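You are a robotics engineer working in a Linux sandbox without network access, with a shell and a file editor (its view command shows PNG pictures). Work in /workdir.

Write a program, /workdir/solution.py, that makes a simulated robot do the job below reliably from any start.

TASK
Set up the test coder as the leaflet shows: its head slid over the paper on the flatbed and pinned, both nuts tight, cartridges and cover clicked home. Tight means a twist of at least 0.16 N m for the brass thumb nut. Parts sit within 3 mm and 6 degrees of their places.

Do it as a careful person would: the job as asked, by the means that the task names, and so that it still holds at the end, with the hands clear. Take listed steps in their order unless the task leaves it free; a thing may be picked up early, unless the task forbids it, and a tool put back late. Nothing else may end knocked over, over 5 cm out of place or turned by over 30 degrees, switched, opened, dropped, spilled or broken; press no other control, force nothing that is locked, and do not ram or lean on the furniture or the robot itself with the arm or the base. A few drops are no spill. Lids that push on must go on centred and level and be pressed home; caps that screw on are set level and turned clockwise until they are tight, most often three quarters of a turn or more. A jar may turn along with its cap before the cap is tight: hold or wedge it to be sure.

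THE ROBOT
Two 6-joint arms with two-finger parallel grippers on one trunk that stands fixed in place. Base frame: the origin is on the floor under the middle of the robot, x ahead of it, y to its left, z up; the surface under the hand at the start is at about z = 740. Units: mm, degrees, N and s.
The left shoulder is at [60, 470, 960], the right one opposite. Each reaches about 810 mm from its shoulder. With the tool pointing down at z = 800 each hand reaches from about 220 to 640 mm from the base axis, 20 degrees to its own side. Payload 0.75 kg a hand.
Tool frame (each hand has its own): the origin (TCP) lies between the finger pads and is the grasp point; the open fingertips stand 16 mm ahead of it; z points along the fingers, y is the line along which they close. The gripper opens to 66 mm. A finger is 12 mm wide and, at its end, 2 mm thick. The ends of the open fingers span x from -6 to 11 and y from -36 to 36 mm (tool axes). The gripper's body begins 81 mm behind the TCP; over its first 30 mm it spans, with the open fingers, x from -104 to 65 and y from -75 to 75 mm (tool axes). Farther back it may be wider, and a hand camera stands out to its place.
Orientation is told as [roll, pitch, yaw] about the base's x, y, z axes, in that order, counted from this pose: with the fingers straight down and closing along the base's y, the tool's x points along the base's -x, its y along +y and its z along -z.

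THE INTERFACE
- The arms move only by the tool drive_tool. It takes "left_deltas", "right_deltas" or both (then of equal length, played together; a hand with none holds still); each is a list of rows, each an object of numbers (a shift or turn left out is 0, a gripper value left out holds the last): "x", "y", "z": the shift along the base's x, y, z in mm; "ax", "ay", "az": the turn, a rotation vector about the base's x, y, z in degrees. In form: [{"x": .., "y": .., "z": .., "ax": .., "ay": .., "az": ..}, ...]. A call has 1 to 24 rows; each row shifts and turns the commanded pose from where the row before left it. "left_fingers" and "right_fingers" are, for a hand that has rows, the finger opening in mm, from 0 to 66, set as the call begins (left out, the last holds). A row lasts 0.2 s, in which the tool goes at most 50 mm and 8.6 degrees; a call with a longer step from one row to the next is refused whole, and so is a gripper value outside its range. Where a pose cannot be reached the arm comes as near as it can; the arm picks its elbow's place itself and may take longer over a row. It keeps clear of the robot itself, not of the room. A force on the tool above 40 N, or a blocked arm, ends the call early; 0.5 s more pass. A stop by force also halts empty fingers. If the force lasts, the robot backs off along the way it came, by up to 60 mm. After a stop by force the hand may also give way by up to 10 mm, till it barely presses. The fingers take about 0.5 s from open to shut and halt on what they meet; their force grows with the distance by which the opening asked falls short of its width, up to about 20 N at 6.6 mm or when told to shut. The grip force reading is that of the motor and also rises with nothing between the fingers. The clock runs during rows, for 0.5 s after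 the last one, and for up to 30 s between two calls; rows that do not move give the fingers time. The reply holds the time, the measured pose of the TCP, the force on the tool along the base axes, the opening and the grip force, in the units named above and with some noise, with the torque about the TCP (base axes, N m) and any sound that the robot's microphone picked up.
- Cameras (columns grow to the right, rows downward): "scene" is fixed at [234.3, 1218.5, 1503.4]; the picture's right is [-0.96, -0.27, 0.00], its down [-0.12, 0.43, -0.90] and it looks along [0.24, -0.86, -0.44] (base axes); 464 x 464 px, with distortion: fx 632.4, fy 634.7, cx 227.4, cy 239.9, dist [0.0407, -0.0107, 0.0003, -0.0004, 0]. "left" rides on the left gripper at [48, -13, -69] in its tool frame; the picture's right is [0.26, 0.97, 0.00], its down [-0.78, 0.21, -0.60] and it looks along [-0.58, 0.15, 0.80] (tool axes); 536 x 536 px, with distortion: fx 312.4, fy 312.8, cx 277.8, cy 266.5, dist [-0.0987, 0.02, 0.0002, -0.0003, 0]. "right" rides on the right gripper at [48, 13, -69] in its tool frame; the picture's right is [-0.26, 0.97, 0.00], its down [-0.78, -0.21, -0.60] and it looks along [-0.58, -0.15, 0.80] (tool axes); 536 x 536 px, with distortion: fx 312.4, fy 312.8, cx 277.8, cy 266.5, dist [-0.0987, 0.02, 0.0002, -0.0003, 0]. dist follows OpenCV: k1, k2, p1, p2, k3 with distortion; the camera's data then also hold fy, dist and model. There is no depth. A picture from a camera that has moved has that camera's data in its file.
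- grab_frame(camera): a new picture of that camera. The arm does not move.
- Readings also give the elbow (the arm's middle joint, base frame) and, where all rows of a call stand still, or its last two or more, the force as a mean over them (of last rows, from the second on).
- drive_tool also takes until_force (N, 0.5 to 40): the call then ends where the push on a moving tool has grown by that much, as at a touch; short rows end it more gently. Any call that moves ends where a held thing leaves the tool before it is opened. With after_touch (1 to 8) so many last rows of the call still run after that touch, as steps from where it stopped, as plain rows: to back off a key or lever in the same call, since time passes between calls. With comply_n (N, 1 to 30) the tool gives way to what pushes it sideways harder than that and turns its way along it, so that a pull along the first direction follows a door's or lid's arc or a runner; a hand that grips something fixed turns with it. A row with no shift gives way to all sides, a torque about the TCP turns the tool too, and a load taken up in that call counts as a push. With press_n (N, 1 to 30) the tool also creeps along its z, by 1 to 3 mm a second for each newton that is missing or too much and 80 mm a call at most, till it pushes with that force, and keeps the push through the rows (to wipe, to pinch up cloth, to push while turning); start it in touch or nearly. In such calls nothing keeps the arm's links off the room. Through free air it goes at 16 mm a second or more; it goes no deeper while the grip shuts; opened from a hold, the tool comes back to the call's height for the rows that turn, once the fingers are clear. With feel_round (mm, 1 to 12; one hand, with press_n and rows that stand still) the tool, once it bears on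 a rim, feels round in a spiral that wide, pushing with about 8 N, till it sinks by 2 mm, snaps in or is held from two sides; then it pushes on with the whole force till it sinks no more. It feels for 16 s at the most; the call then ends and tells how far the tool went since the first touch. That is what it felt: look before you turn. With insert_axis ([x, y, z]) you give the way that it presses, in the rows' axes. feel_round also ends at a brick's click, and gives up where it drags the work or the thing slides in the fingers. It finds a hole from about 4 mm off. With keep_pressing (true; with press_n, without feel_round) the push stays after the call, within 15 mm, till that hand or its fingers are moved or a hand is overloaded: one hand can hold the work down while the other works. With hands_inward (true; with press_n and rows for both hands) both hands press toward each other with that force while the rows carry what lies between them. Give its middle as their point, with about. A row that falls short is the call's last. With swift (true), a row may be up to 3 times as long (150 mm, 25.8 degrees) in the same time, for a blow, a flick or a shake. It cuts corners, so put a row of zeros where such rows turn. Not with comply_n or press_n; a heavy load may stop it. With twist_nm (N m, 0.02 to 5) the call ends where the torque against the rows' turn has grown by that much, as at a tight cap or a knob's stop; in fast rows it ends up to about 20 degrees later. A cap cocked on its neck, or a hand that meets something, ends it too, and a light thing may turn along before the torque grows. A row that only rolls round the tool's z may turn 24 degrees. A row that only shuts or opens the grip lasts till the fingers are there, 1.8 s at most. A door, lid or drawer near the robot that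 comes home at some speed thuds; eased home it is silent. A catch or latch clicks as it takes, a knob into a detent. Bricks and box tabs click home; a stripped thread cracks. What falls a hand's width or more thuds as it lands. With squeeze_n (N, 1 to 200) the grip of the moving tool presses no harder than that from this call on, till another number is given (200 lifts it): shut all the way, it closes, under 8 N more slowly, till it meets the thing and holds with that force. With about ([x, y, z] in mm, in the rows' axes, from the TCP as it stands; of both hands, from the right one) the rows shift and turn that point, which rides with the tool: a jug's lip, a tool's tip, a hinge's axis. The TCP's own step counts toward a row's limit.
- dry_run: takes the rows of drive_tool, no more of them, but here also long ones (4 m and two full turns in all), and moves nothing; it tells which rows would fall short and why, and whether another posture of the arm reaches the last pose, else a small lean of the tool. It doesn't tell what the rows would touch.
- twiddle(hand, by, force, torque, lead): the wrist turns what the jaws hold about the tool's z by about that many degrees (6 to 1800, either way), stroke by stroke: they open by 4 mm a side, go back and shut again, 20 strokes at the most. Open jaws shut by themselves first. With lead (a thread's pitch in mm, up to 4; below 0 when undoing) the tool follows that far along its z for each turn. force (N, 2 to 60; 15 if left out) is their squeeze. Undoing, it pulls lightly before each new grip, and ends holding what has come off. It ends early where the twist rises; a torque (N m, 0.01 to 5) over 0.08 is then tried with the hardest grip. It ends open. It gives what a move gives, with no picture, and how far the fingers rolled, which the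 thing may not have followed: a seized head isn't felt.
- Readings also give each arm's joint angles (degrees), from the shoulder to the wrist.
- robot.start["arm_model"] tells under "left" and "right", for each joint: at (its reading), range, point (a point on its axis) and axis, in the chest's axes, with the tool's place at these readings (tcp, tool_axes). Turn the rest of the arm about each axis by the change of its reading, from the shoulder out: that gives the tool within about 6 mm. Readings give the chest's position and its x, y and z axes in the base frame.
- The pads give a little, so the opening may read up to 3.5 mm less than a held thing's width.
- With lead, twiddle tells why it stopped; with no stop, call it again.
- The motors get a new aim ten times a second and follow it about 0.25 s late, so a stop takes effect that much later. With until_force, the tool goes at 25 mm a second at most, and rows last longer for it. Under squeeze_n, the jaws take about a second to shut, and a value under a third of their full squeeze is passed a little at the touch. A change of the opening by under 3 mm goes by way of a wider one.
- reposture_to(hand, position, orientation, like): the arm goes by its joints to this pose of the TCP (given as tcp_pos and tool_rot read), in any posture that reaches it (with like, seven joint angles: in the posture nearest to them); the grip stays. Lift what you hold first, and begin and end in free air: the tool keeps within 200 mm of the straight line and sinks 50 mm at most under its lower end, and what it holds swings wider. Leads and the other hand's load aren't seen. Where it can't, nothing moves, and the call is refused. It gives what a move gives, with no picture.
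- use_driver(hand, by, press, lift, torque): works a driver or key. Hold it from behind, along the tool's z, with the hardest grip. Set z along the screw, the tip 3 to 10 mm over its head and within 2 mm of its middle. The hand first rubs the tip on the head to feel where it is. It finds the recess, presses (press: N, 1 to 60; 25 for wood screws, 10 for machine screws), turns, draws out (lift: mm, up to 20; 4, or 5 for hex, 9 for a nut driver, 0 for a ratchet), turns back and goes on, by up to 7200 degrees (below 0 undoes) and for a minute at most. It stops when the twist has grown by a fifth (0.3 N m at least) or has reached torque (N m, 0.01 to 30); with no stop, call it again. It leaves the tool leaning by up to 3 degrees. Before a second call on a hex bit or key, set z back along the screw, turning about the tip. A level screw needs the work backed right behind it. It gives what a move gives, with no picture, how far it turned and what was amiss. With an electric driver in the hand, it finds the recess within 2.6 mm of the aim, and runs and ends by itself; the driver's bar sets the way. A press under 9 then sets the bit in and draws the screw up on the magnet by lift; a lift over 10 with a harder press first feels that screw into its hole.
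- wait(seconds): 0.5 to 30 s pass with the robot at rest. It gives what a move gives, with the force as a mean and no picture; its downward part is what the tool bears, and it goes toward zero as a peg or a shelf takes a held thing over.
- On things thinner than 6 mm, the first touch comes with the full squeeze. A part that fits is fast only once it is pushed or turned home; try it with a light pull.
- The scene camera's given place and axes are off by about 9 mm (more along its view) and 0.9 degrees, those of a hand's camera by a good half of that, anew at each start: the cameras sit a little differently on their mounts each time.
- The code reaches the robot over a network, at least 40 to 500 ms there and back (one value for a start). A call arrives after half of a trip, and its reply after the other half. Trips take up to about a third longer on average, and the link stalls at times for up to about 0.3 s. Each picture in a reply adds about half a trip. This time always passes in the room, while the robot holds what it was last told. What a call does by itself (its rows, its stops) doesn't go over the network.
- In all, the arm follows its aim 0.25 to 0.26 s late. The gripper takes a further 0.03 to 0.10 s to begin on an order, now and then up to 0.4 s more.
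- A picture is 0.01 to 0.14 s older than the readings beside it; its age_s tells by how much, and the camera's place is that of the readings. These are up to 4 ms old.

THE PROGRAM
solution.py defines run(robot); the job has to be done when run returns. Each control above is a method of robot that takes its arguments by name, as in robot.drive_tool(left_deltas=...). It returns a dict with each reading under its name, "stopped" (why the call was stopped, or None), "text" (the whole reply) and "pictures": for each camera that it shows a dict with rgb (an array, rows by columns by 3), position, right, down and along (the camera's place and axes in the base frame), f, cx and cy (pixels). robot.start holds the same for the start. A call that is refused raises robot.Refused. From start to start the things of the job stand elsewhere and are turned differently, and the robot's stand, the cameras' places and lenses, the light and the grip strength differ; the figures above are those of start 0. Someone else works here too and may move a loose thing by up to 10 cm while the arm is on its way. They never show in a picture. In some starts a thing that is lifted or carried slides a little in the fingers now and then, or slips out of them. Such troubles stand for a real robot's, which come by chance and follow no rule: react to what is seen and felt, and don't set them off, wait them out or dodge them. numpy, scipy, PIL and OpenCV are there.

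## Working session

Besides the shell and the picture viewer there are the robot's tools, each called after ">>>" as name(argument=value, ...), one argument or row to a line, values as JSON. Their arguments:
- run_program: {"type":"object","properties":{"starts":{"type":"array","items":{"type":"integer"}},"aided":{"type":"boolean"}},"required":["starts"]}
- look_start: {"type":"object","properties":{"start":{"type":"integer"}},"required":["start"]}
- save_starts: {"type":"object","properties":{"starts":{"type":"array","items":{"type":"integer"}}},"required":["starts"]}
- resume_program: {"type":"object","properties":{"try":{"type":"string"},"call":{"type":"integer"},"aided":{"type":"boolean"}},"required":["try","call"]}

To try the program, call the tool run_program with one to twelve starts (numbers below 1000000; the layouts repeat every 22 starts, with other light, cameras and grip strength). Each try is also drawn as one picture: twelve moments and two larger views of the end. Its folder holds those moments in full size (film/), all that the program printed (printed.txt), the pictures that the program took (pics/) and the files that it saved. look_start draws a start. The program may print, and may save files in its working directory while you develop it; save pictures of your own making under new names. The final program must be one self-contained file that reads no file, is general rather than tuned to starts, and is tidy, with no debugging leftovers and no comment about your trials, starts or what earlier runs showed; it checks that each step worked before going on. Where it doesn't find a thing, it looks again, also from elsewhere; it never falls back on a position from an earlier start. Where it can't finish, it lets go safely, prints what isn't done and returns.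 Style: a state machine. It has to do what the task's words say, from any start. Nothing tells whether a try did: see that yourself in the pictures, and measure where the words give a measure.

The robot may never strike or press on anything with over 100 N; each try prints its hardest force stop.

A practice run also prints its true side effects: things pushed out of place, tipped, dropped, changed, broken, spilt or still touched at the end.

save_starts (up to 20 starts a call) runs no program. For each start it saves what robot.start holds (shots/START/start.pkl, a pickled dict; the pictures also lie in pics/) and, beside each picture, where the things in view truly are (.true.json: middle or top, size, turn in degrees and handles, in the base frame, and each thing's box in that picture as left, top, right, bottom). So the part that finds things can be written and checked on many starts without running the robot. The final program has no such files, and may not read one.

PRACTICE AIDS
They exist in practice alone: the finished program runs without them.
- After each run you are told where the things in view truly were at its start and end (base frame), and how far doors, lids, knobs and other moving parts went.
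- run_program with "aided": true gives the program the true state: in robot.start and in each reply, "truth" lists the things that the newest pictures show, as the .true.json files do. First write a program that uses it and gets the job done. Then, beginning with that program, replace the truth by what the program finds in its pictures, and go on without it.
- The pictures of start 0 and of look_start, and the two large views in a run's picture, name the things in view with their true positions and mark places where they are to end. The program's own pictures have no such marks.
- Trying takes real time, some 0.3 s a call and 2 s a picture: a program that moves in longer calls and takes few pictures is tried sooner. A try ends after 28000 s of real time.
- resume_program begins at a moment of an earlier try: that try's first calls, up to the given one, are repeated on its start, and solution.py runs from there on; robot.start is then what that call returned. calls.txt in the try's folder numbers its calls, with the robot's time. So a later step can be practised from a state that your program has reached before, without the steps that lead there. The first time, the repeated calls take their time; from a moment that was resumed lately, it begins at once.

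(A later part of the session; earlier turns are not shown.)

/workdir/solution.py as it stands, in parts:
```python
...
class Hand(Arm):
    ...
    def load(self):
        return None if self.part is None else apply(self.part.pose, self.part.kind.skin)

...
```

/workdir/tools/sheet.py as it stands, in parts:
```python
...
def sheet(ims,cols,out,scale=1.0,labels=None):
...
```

View /tmp/e2.png

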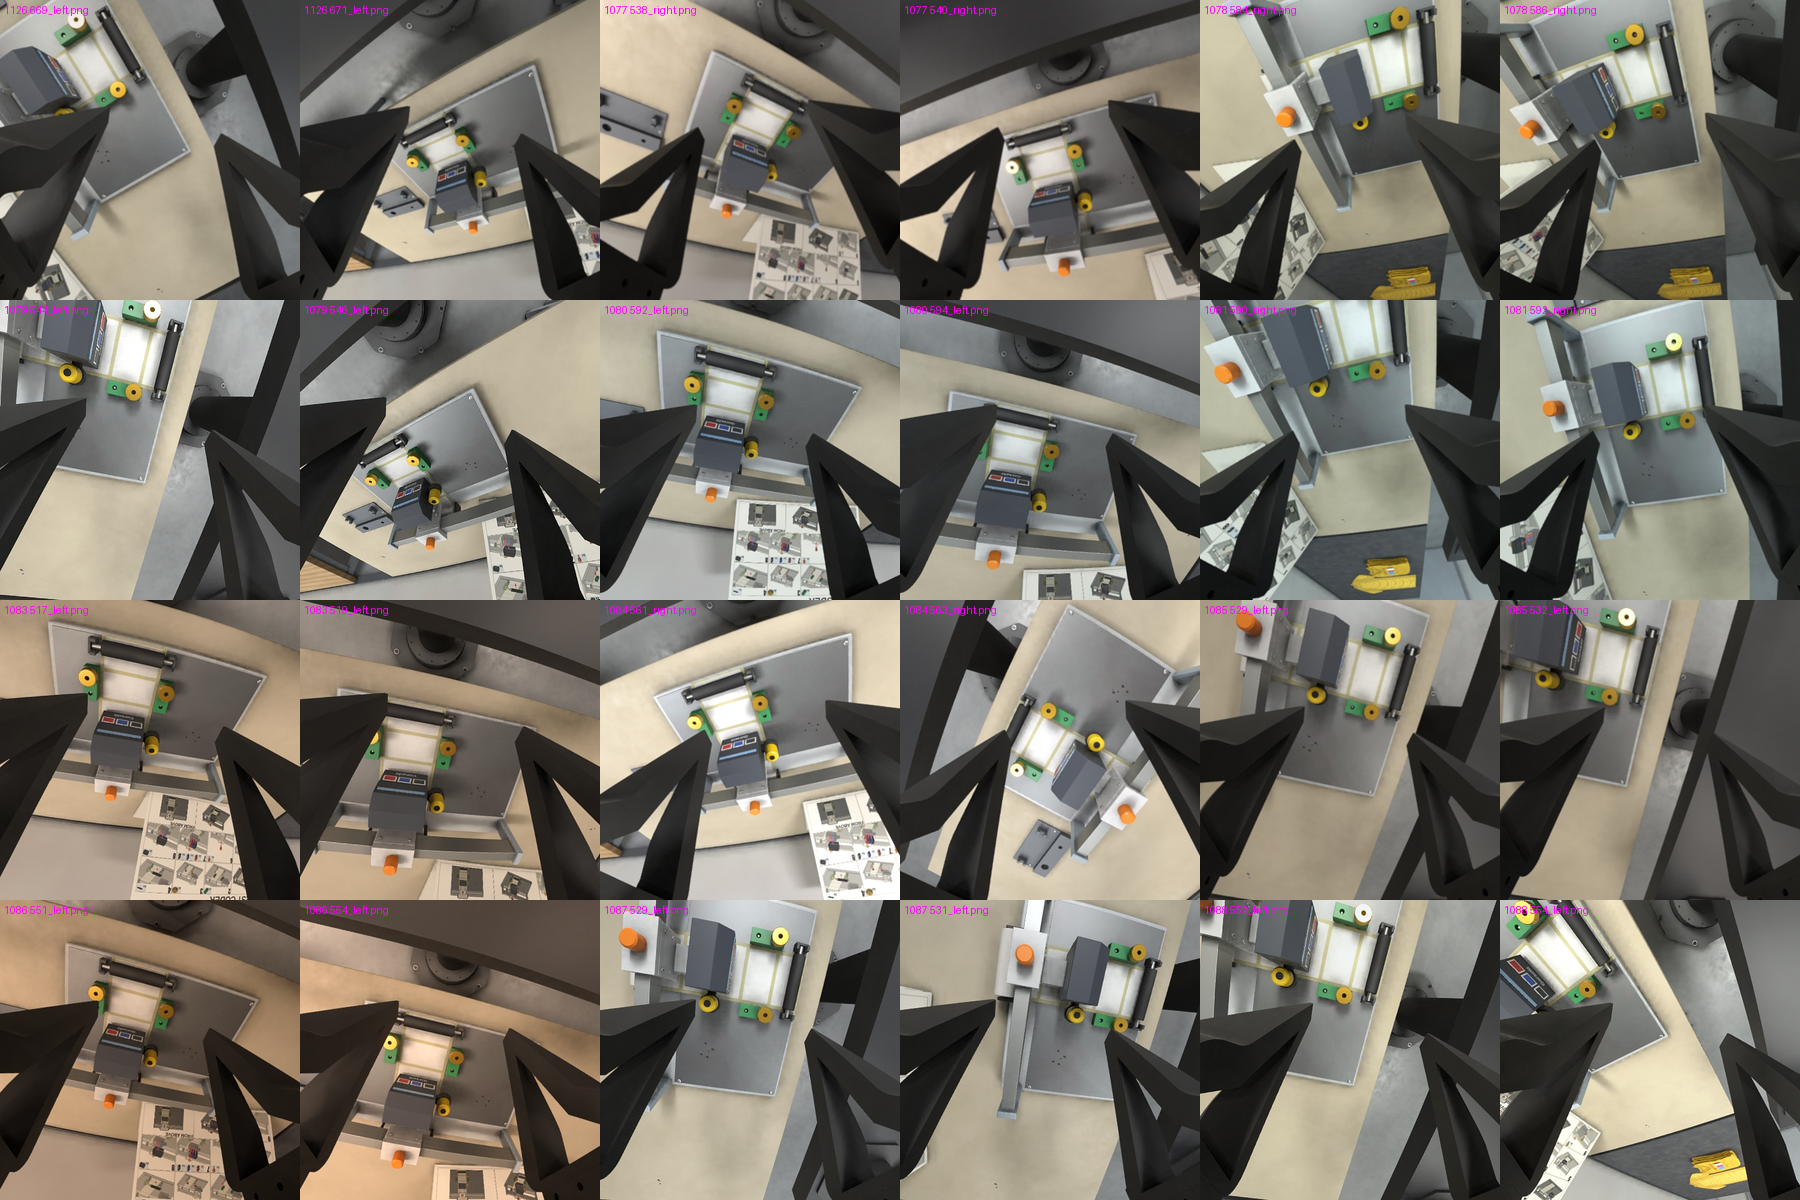

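```bash
cd /workdir; cat > tools/cart_pics.py <<'E'
import glob, os, json, numpy as np, cv2
where={1082:(484,-100),1104:(484,-100),1067:(434,0),1068:(434,0),1069:(484,-150),1070:(434,-100),1071:(434,0),1072:(434,200),1073:(434,0),1074:(484,100),1075:(434,0),1076:(434,0),
1126:(484,-100),1077:(434,-100),1078:(484,-150),1079:(484,-50),1080:(434,0),1081:(434,-200),1083:(434,0),1084:(434,-100),1085:(434,-50),1086:(434,0),1087:(434,100),1088:(484,-50)}
W=260; sheet=np.zeros((4*W,6*W,3),np.uint8)
for i,(s,(x,y)) in enumerate(where.items()):
    fs=sorted((f for f in glob.glob(f"runs/05[12]_start{s}/pics/*.png") if "scene" not in f),key=lambda f:int(os.path.basename(f).split('_')[0]))
    best=(-1,None,None)
    for f in fs[-48:]:
        d=json.load(open(f[:-4]+'.json')); P=np.array([x+15,y,825.])-d['position']
        z=P@d['along']
        if z<60: continue
        ff=d.get('f',d.get('fx')); u,v=d['cx']+ff*(P@d['right'])/z,d['cy']+ff*(P@d['down'])/z
        if not(0<u<536 and 0<v<536): continue
        r=int(ff*95/z); c=cv2.resize(cv2.getRectSubPix(cv2.imread(f),(2*r,2*r),(u,v)),(W,W))
        h=cv2.cvtColor(c,cv2.COLOR_BGR2HSV).astype(int)
        red=(((h[...,0]<5)|(h[...,0]>170))&(h[...,1]>130)&(h[...,2]>50)).sum(); blue=((abs(h[...,0]-113)<12)&(h[...,1]>120)&(h[...,2]>50)).sum()
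        sc=min(red,blue,1500)*1000+fs.index(f) if min(red,blue)>700 else 0
        if sc>best[0]: best=(sc,c,f)
    c=best[1]; cv2.putText(c,f"{s} {os.path.basename(best[2])[:3]}",(3,14),0,0.5,(255,0,255),1)
    sheet[i//6*W:(i//6+1)*W,i%6*W:(i%6+1)*W]=c
cv2.imwrite('/tmp/c.png',sheet)
E
python3 tools/cart_pics.py; grep -n "open(\|import \|truth\|pickle" solution.py | head -20
```

```text
1:import collections
2:import copy
3:import functools
4:import itertools
6:import cv2
7:import numpy as np
8:from scipy.spatial import ConvexHull
9:from scipy.spatial.transform import Rotation
```

View /tmp/c.png

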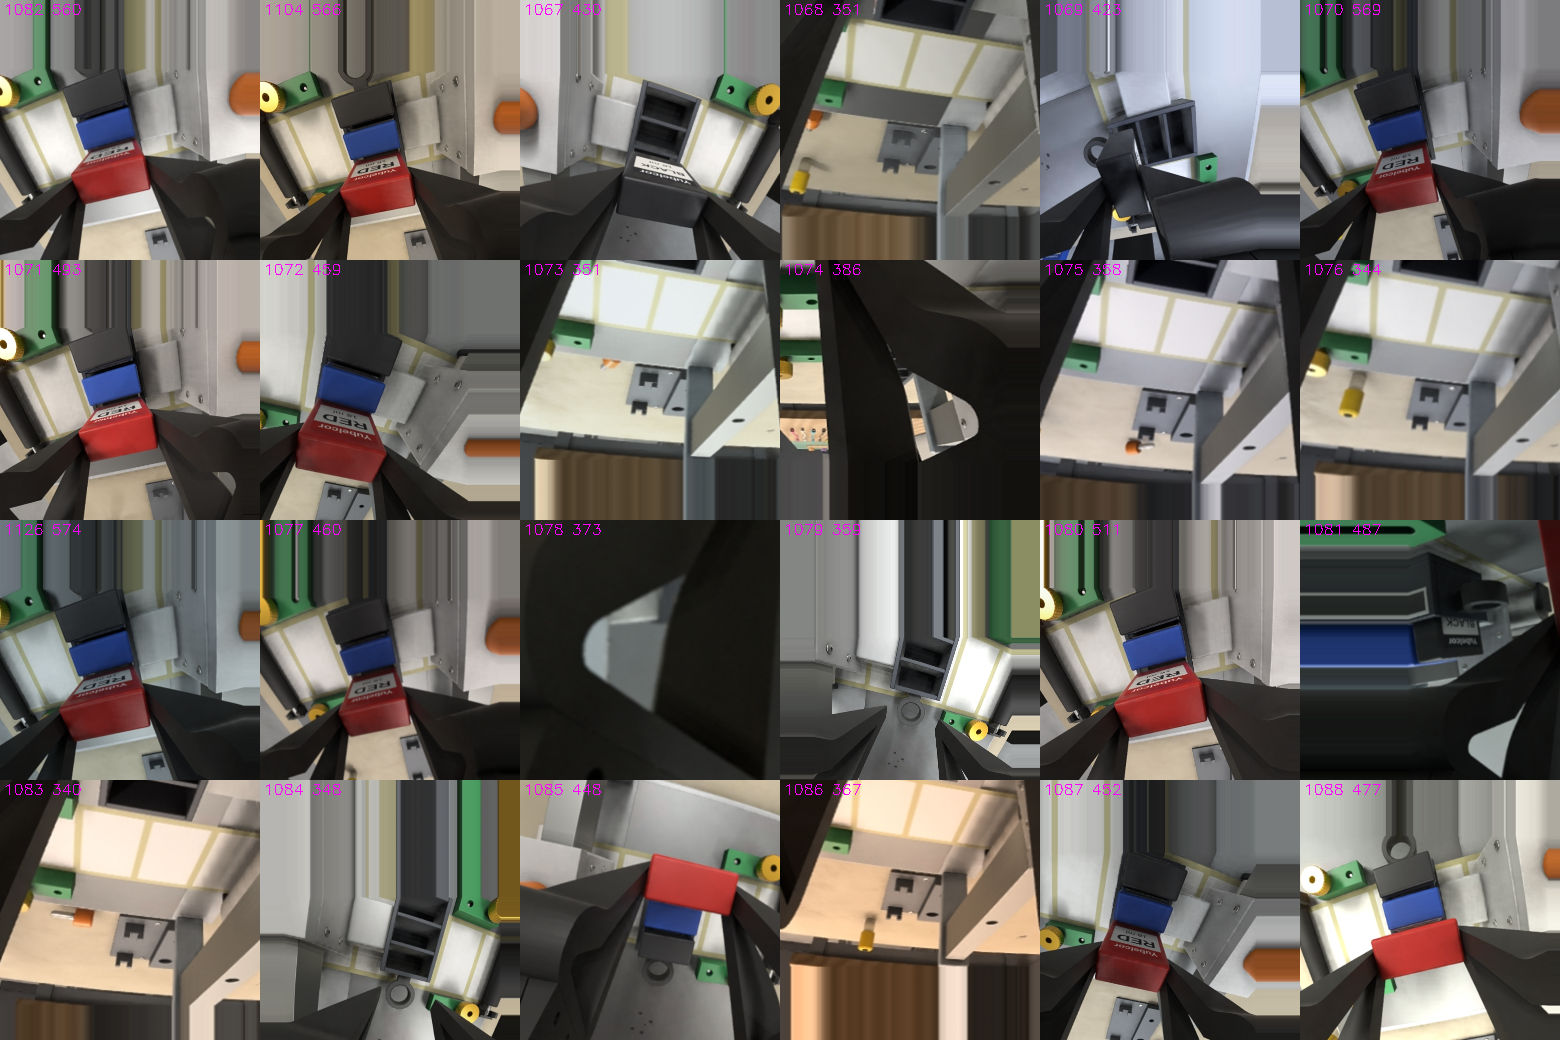

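View /workdir/runs/052_start1088/film.png

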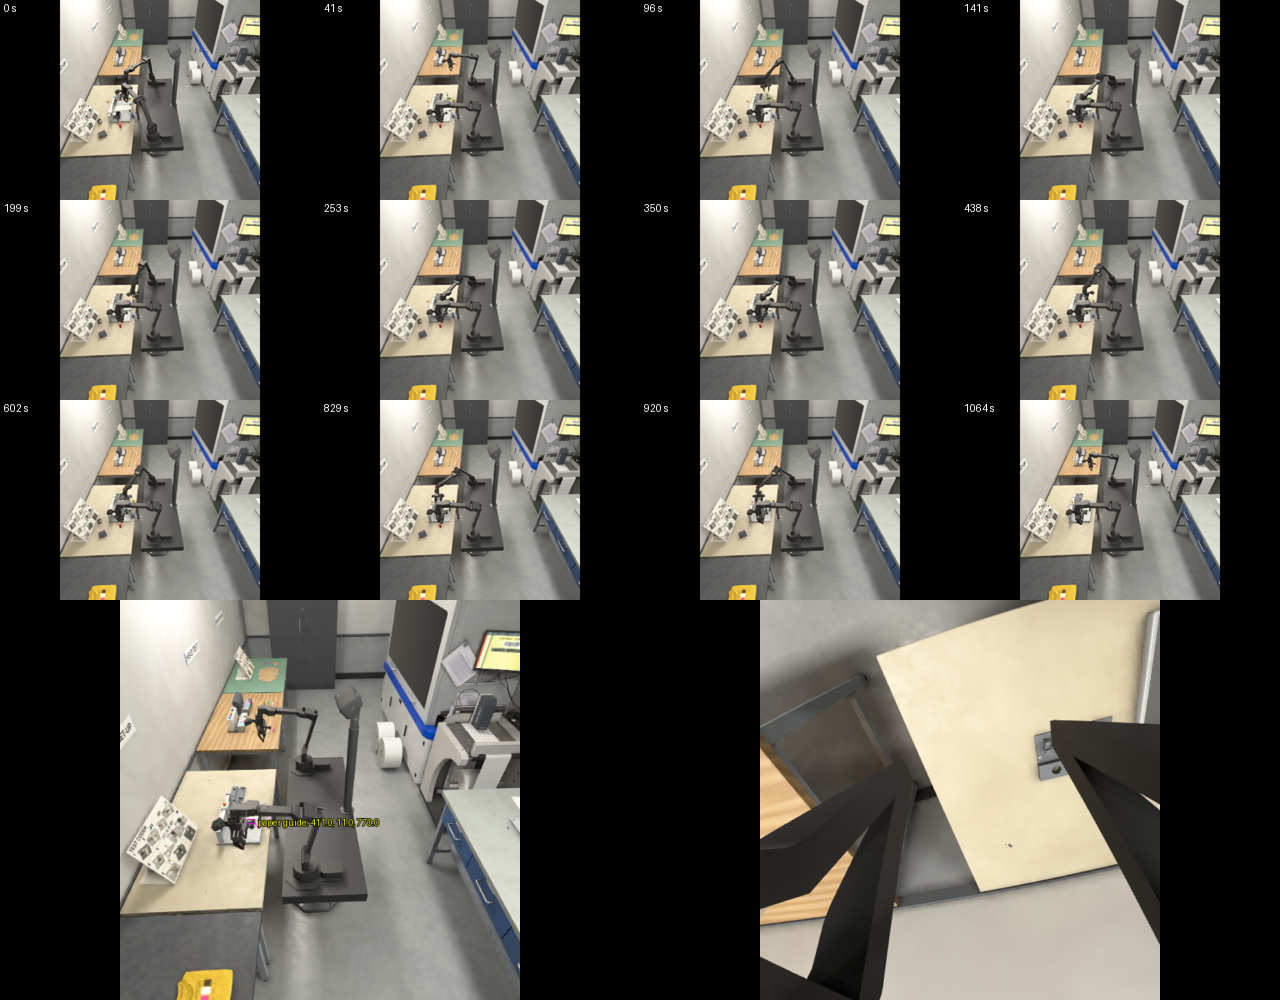

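```bash
cd /workdir; cat > tools/cart_pics2.py <<'E'
import glob, os, json, numpy as np, cv2
where={1067:(434,0),1068:(434,0),1069:(484,-150),1073:(434,0),1074:(484,100),1075:(434,0),1076:(434,0),1078:(484,-150),1079:(484,-50),1081:(434,-200),1083:(434,0),1084:(434,-100),1086:(434,0)}
W=330; sheet=np.zeros((3*W,5*W,3),np.uint8)
for i,(s,(x,y)) in enumerate(where.items()):
    fs=sorted((f for f in glob.glob(f"runs/05[12]_start{s}/pics/*.png") if "scene" not in f),key=lambda f:int(os.path.basename(f).split('_')[0]))
    best=(-1,None,None)
    for f in fs[-36:-4]:
        d=json.load(open(f[:-4]+'.json')); P=np.array([x,y,825.])-d['position']
        if np.linalg.norm(P)>230: continue
        c=cv2.imread(f); h=cv2.cvtColor(c,cv2.COLOR_BGR2HSV).astype(int)
        red=(((h[...,0]<5)|(h[...,0]>170))&(h[...,1]>130)&(h[...,2]>50)).sum(); blue=((abs(h[...,0]-113)<12)&(h[...,1]>100)&(h[...,2]>50)).sum()
        sc=min(red,blue)+red/1000
        if sc>best[0]: best=(sc,c,f)
    c=cv2.resize(best[1],(W,W),interpolation=cv2.INTER_AREA); cv2.putText(c,f"{s} {os.path.basename(best[2])[:3]}",(3,W-6),0,0.5,(255,0,255),1)
    sheet[i//5*W:(i//5+1)*W,i%5*W:(i%5+1)*W]=c
cv2.imwrite('/tmp/c2.png',sheet)
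E
python3 tools/cart_pics2.py
```

```text
(no output)
```

View /tmp/c2.png

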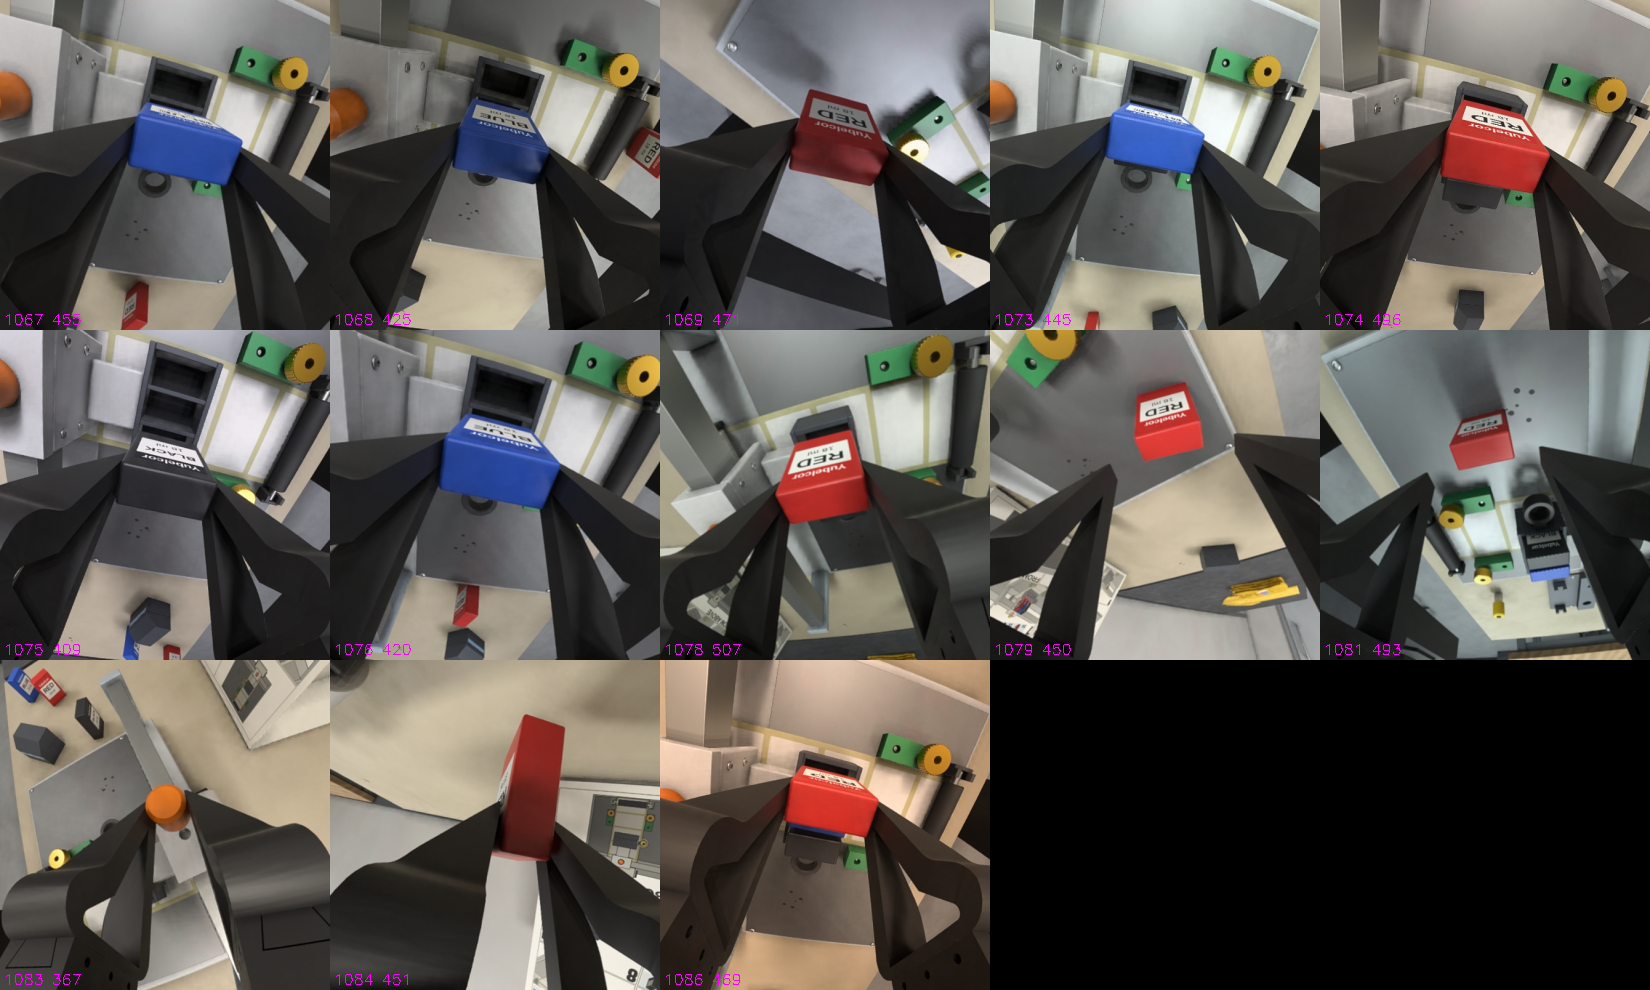

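```bash
cd /workdir; grep -n -i "click" solution.py | head -20; grep -n "TIGHT" solution.py | head; cmp solution.py runs/052_start1088/solution.py && cmp solution.py runs/051_start1082/solution.py && echo "solution.py is the tested file"
```

```text
711:        self.has_clicked = False
723:        self.has_clicked = self.has_clicked or any(sound in str(reply.get("heard")) for sound in ("snap", "click"))
1101:        self.clicks = kind in (BLACK, BLUE, RED, COVER)
2307:        """Presses the entered part down and tells whether it clicked, or stands firm at about its place."""
2308:        clicks, doubt = seat.clicks, min(4.5, 0.35 * seat.lead)
2311:        for attempt, force in enumerate((6, 10, 14, 18, 22) if clicks else (4, 5, 7, 9, 12)):
2312:            is_high = self.height(place) > (5 if clicks or attempt == 0 else 0)
2314:            if self.has_clicked if clicks else self.is_blocked and self.height(place) < (1.2 if attempt < 3 else doubt):
2322:        self.has_clicked = False
2766:        if self.seat.clicks:
solution.py is the tested file
```

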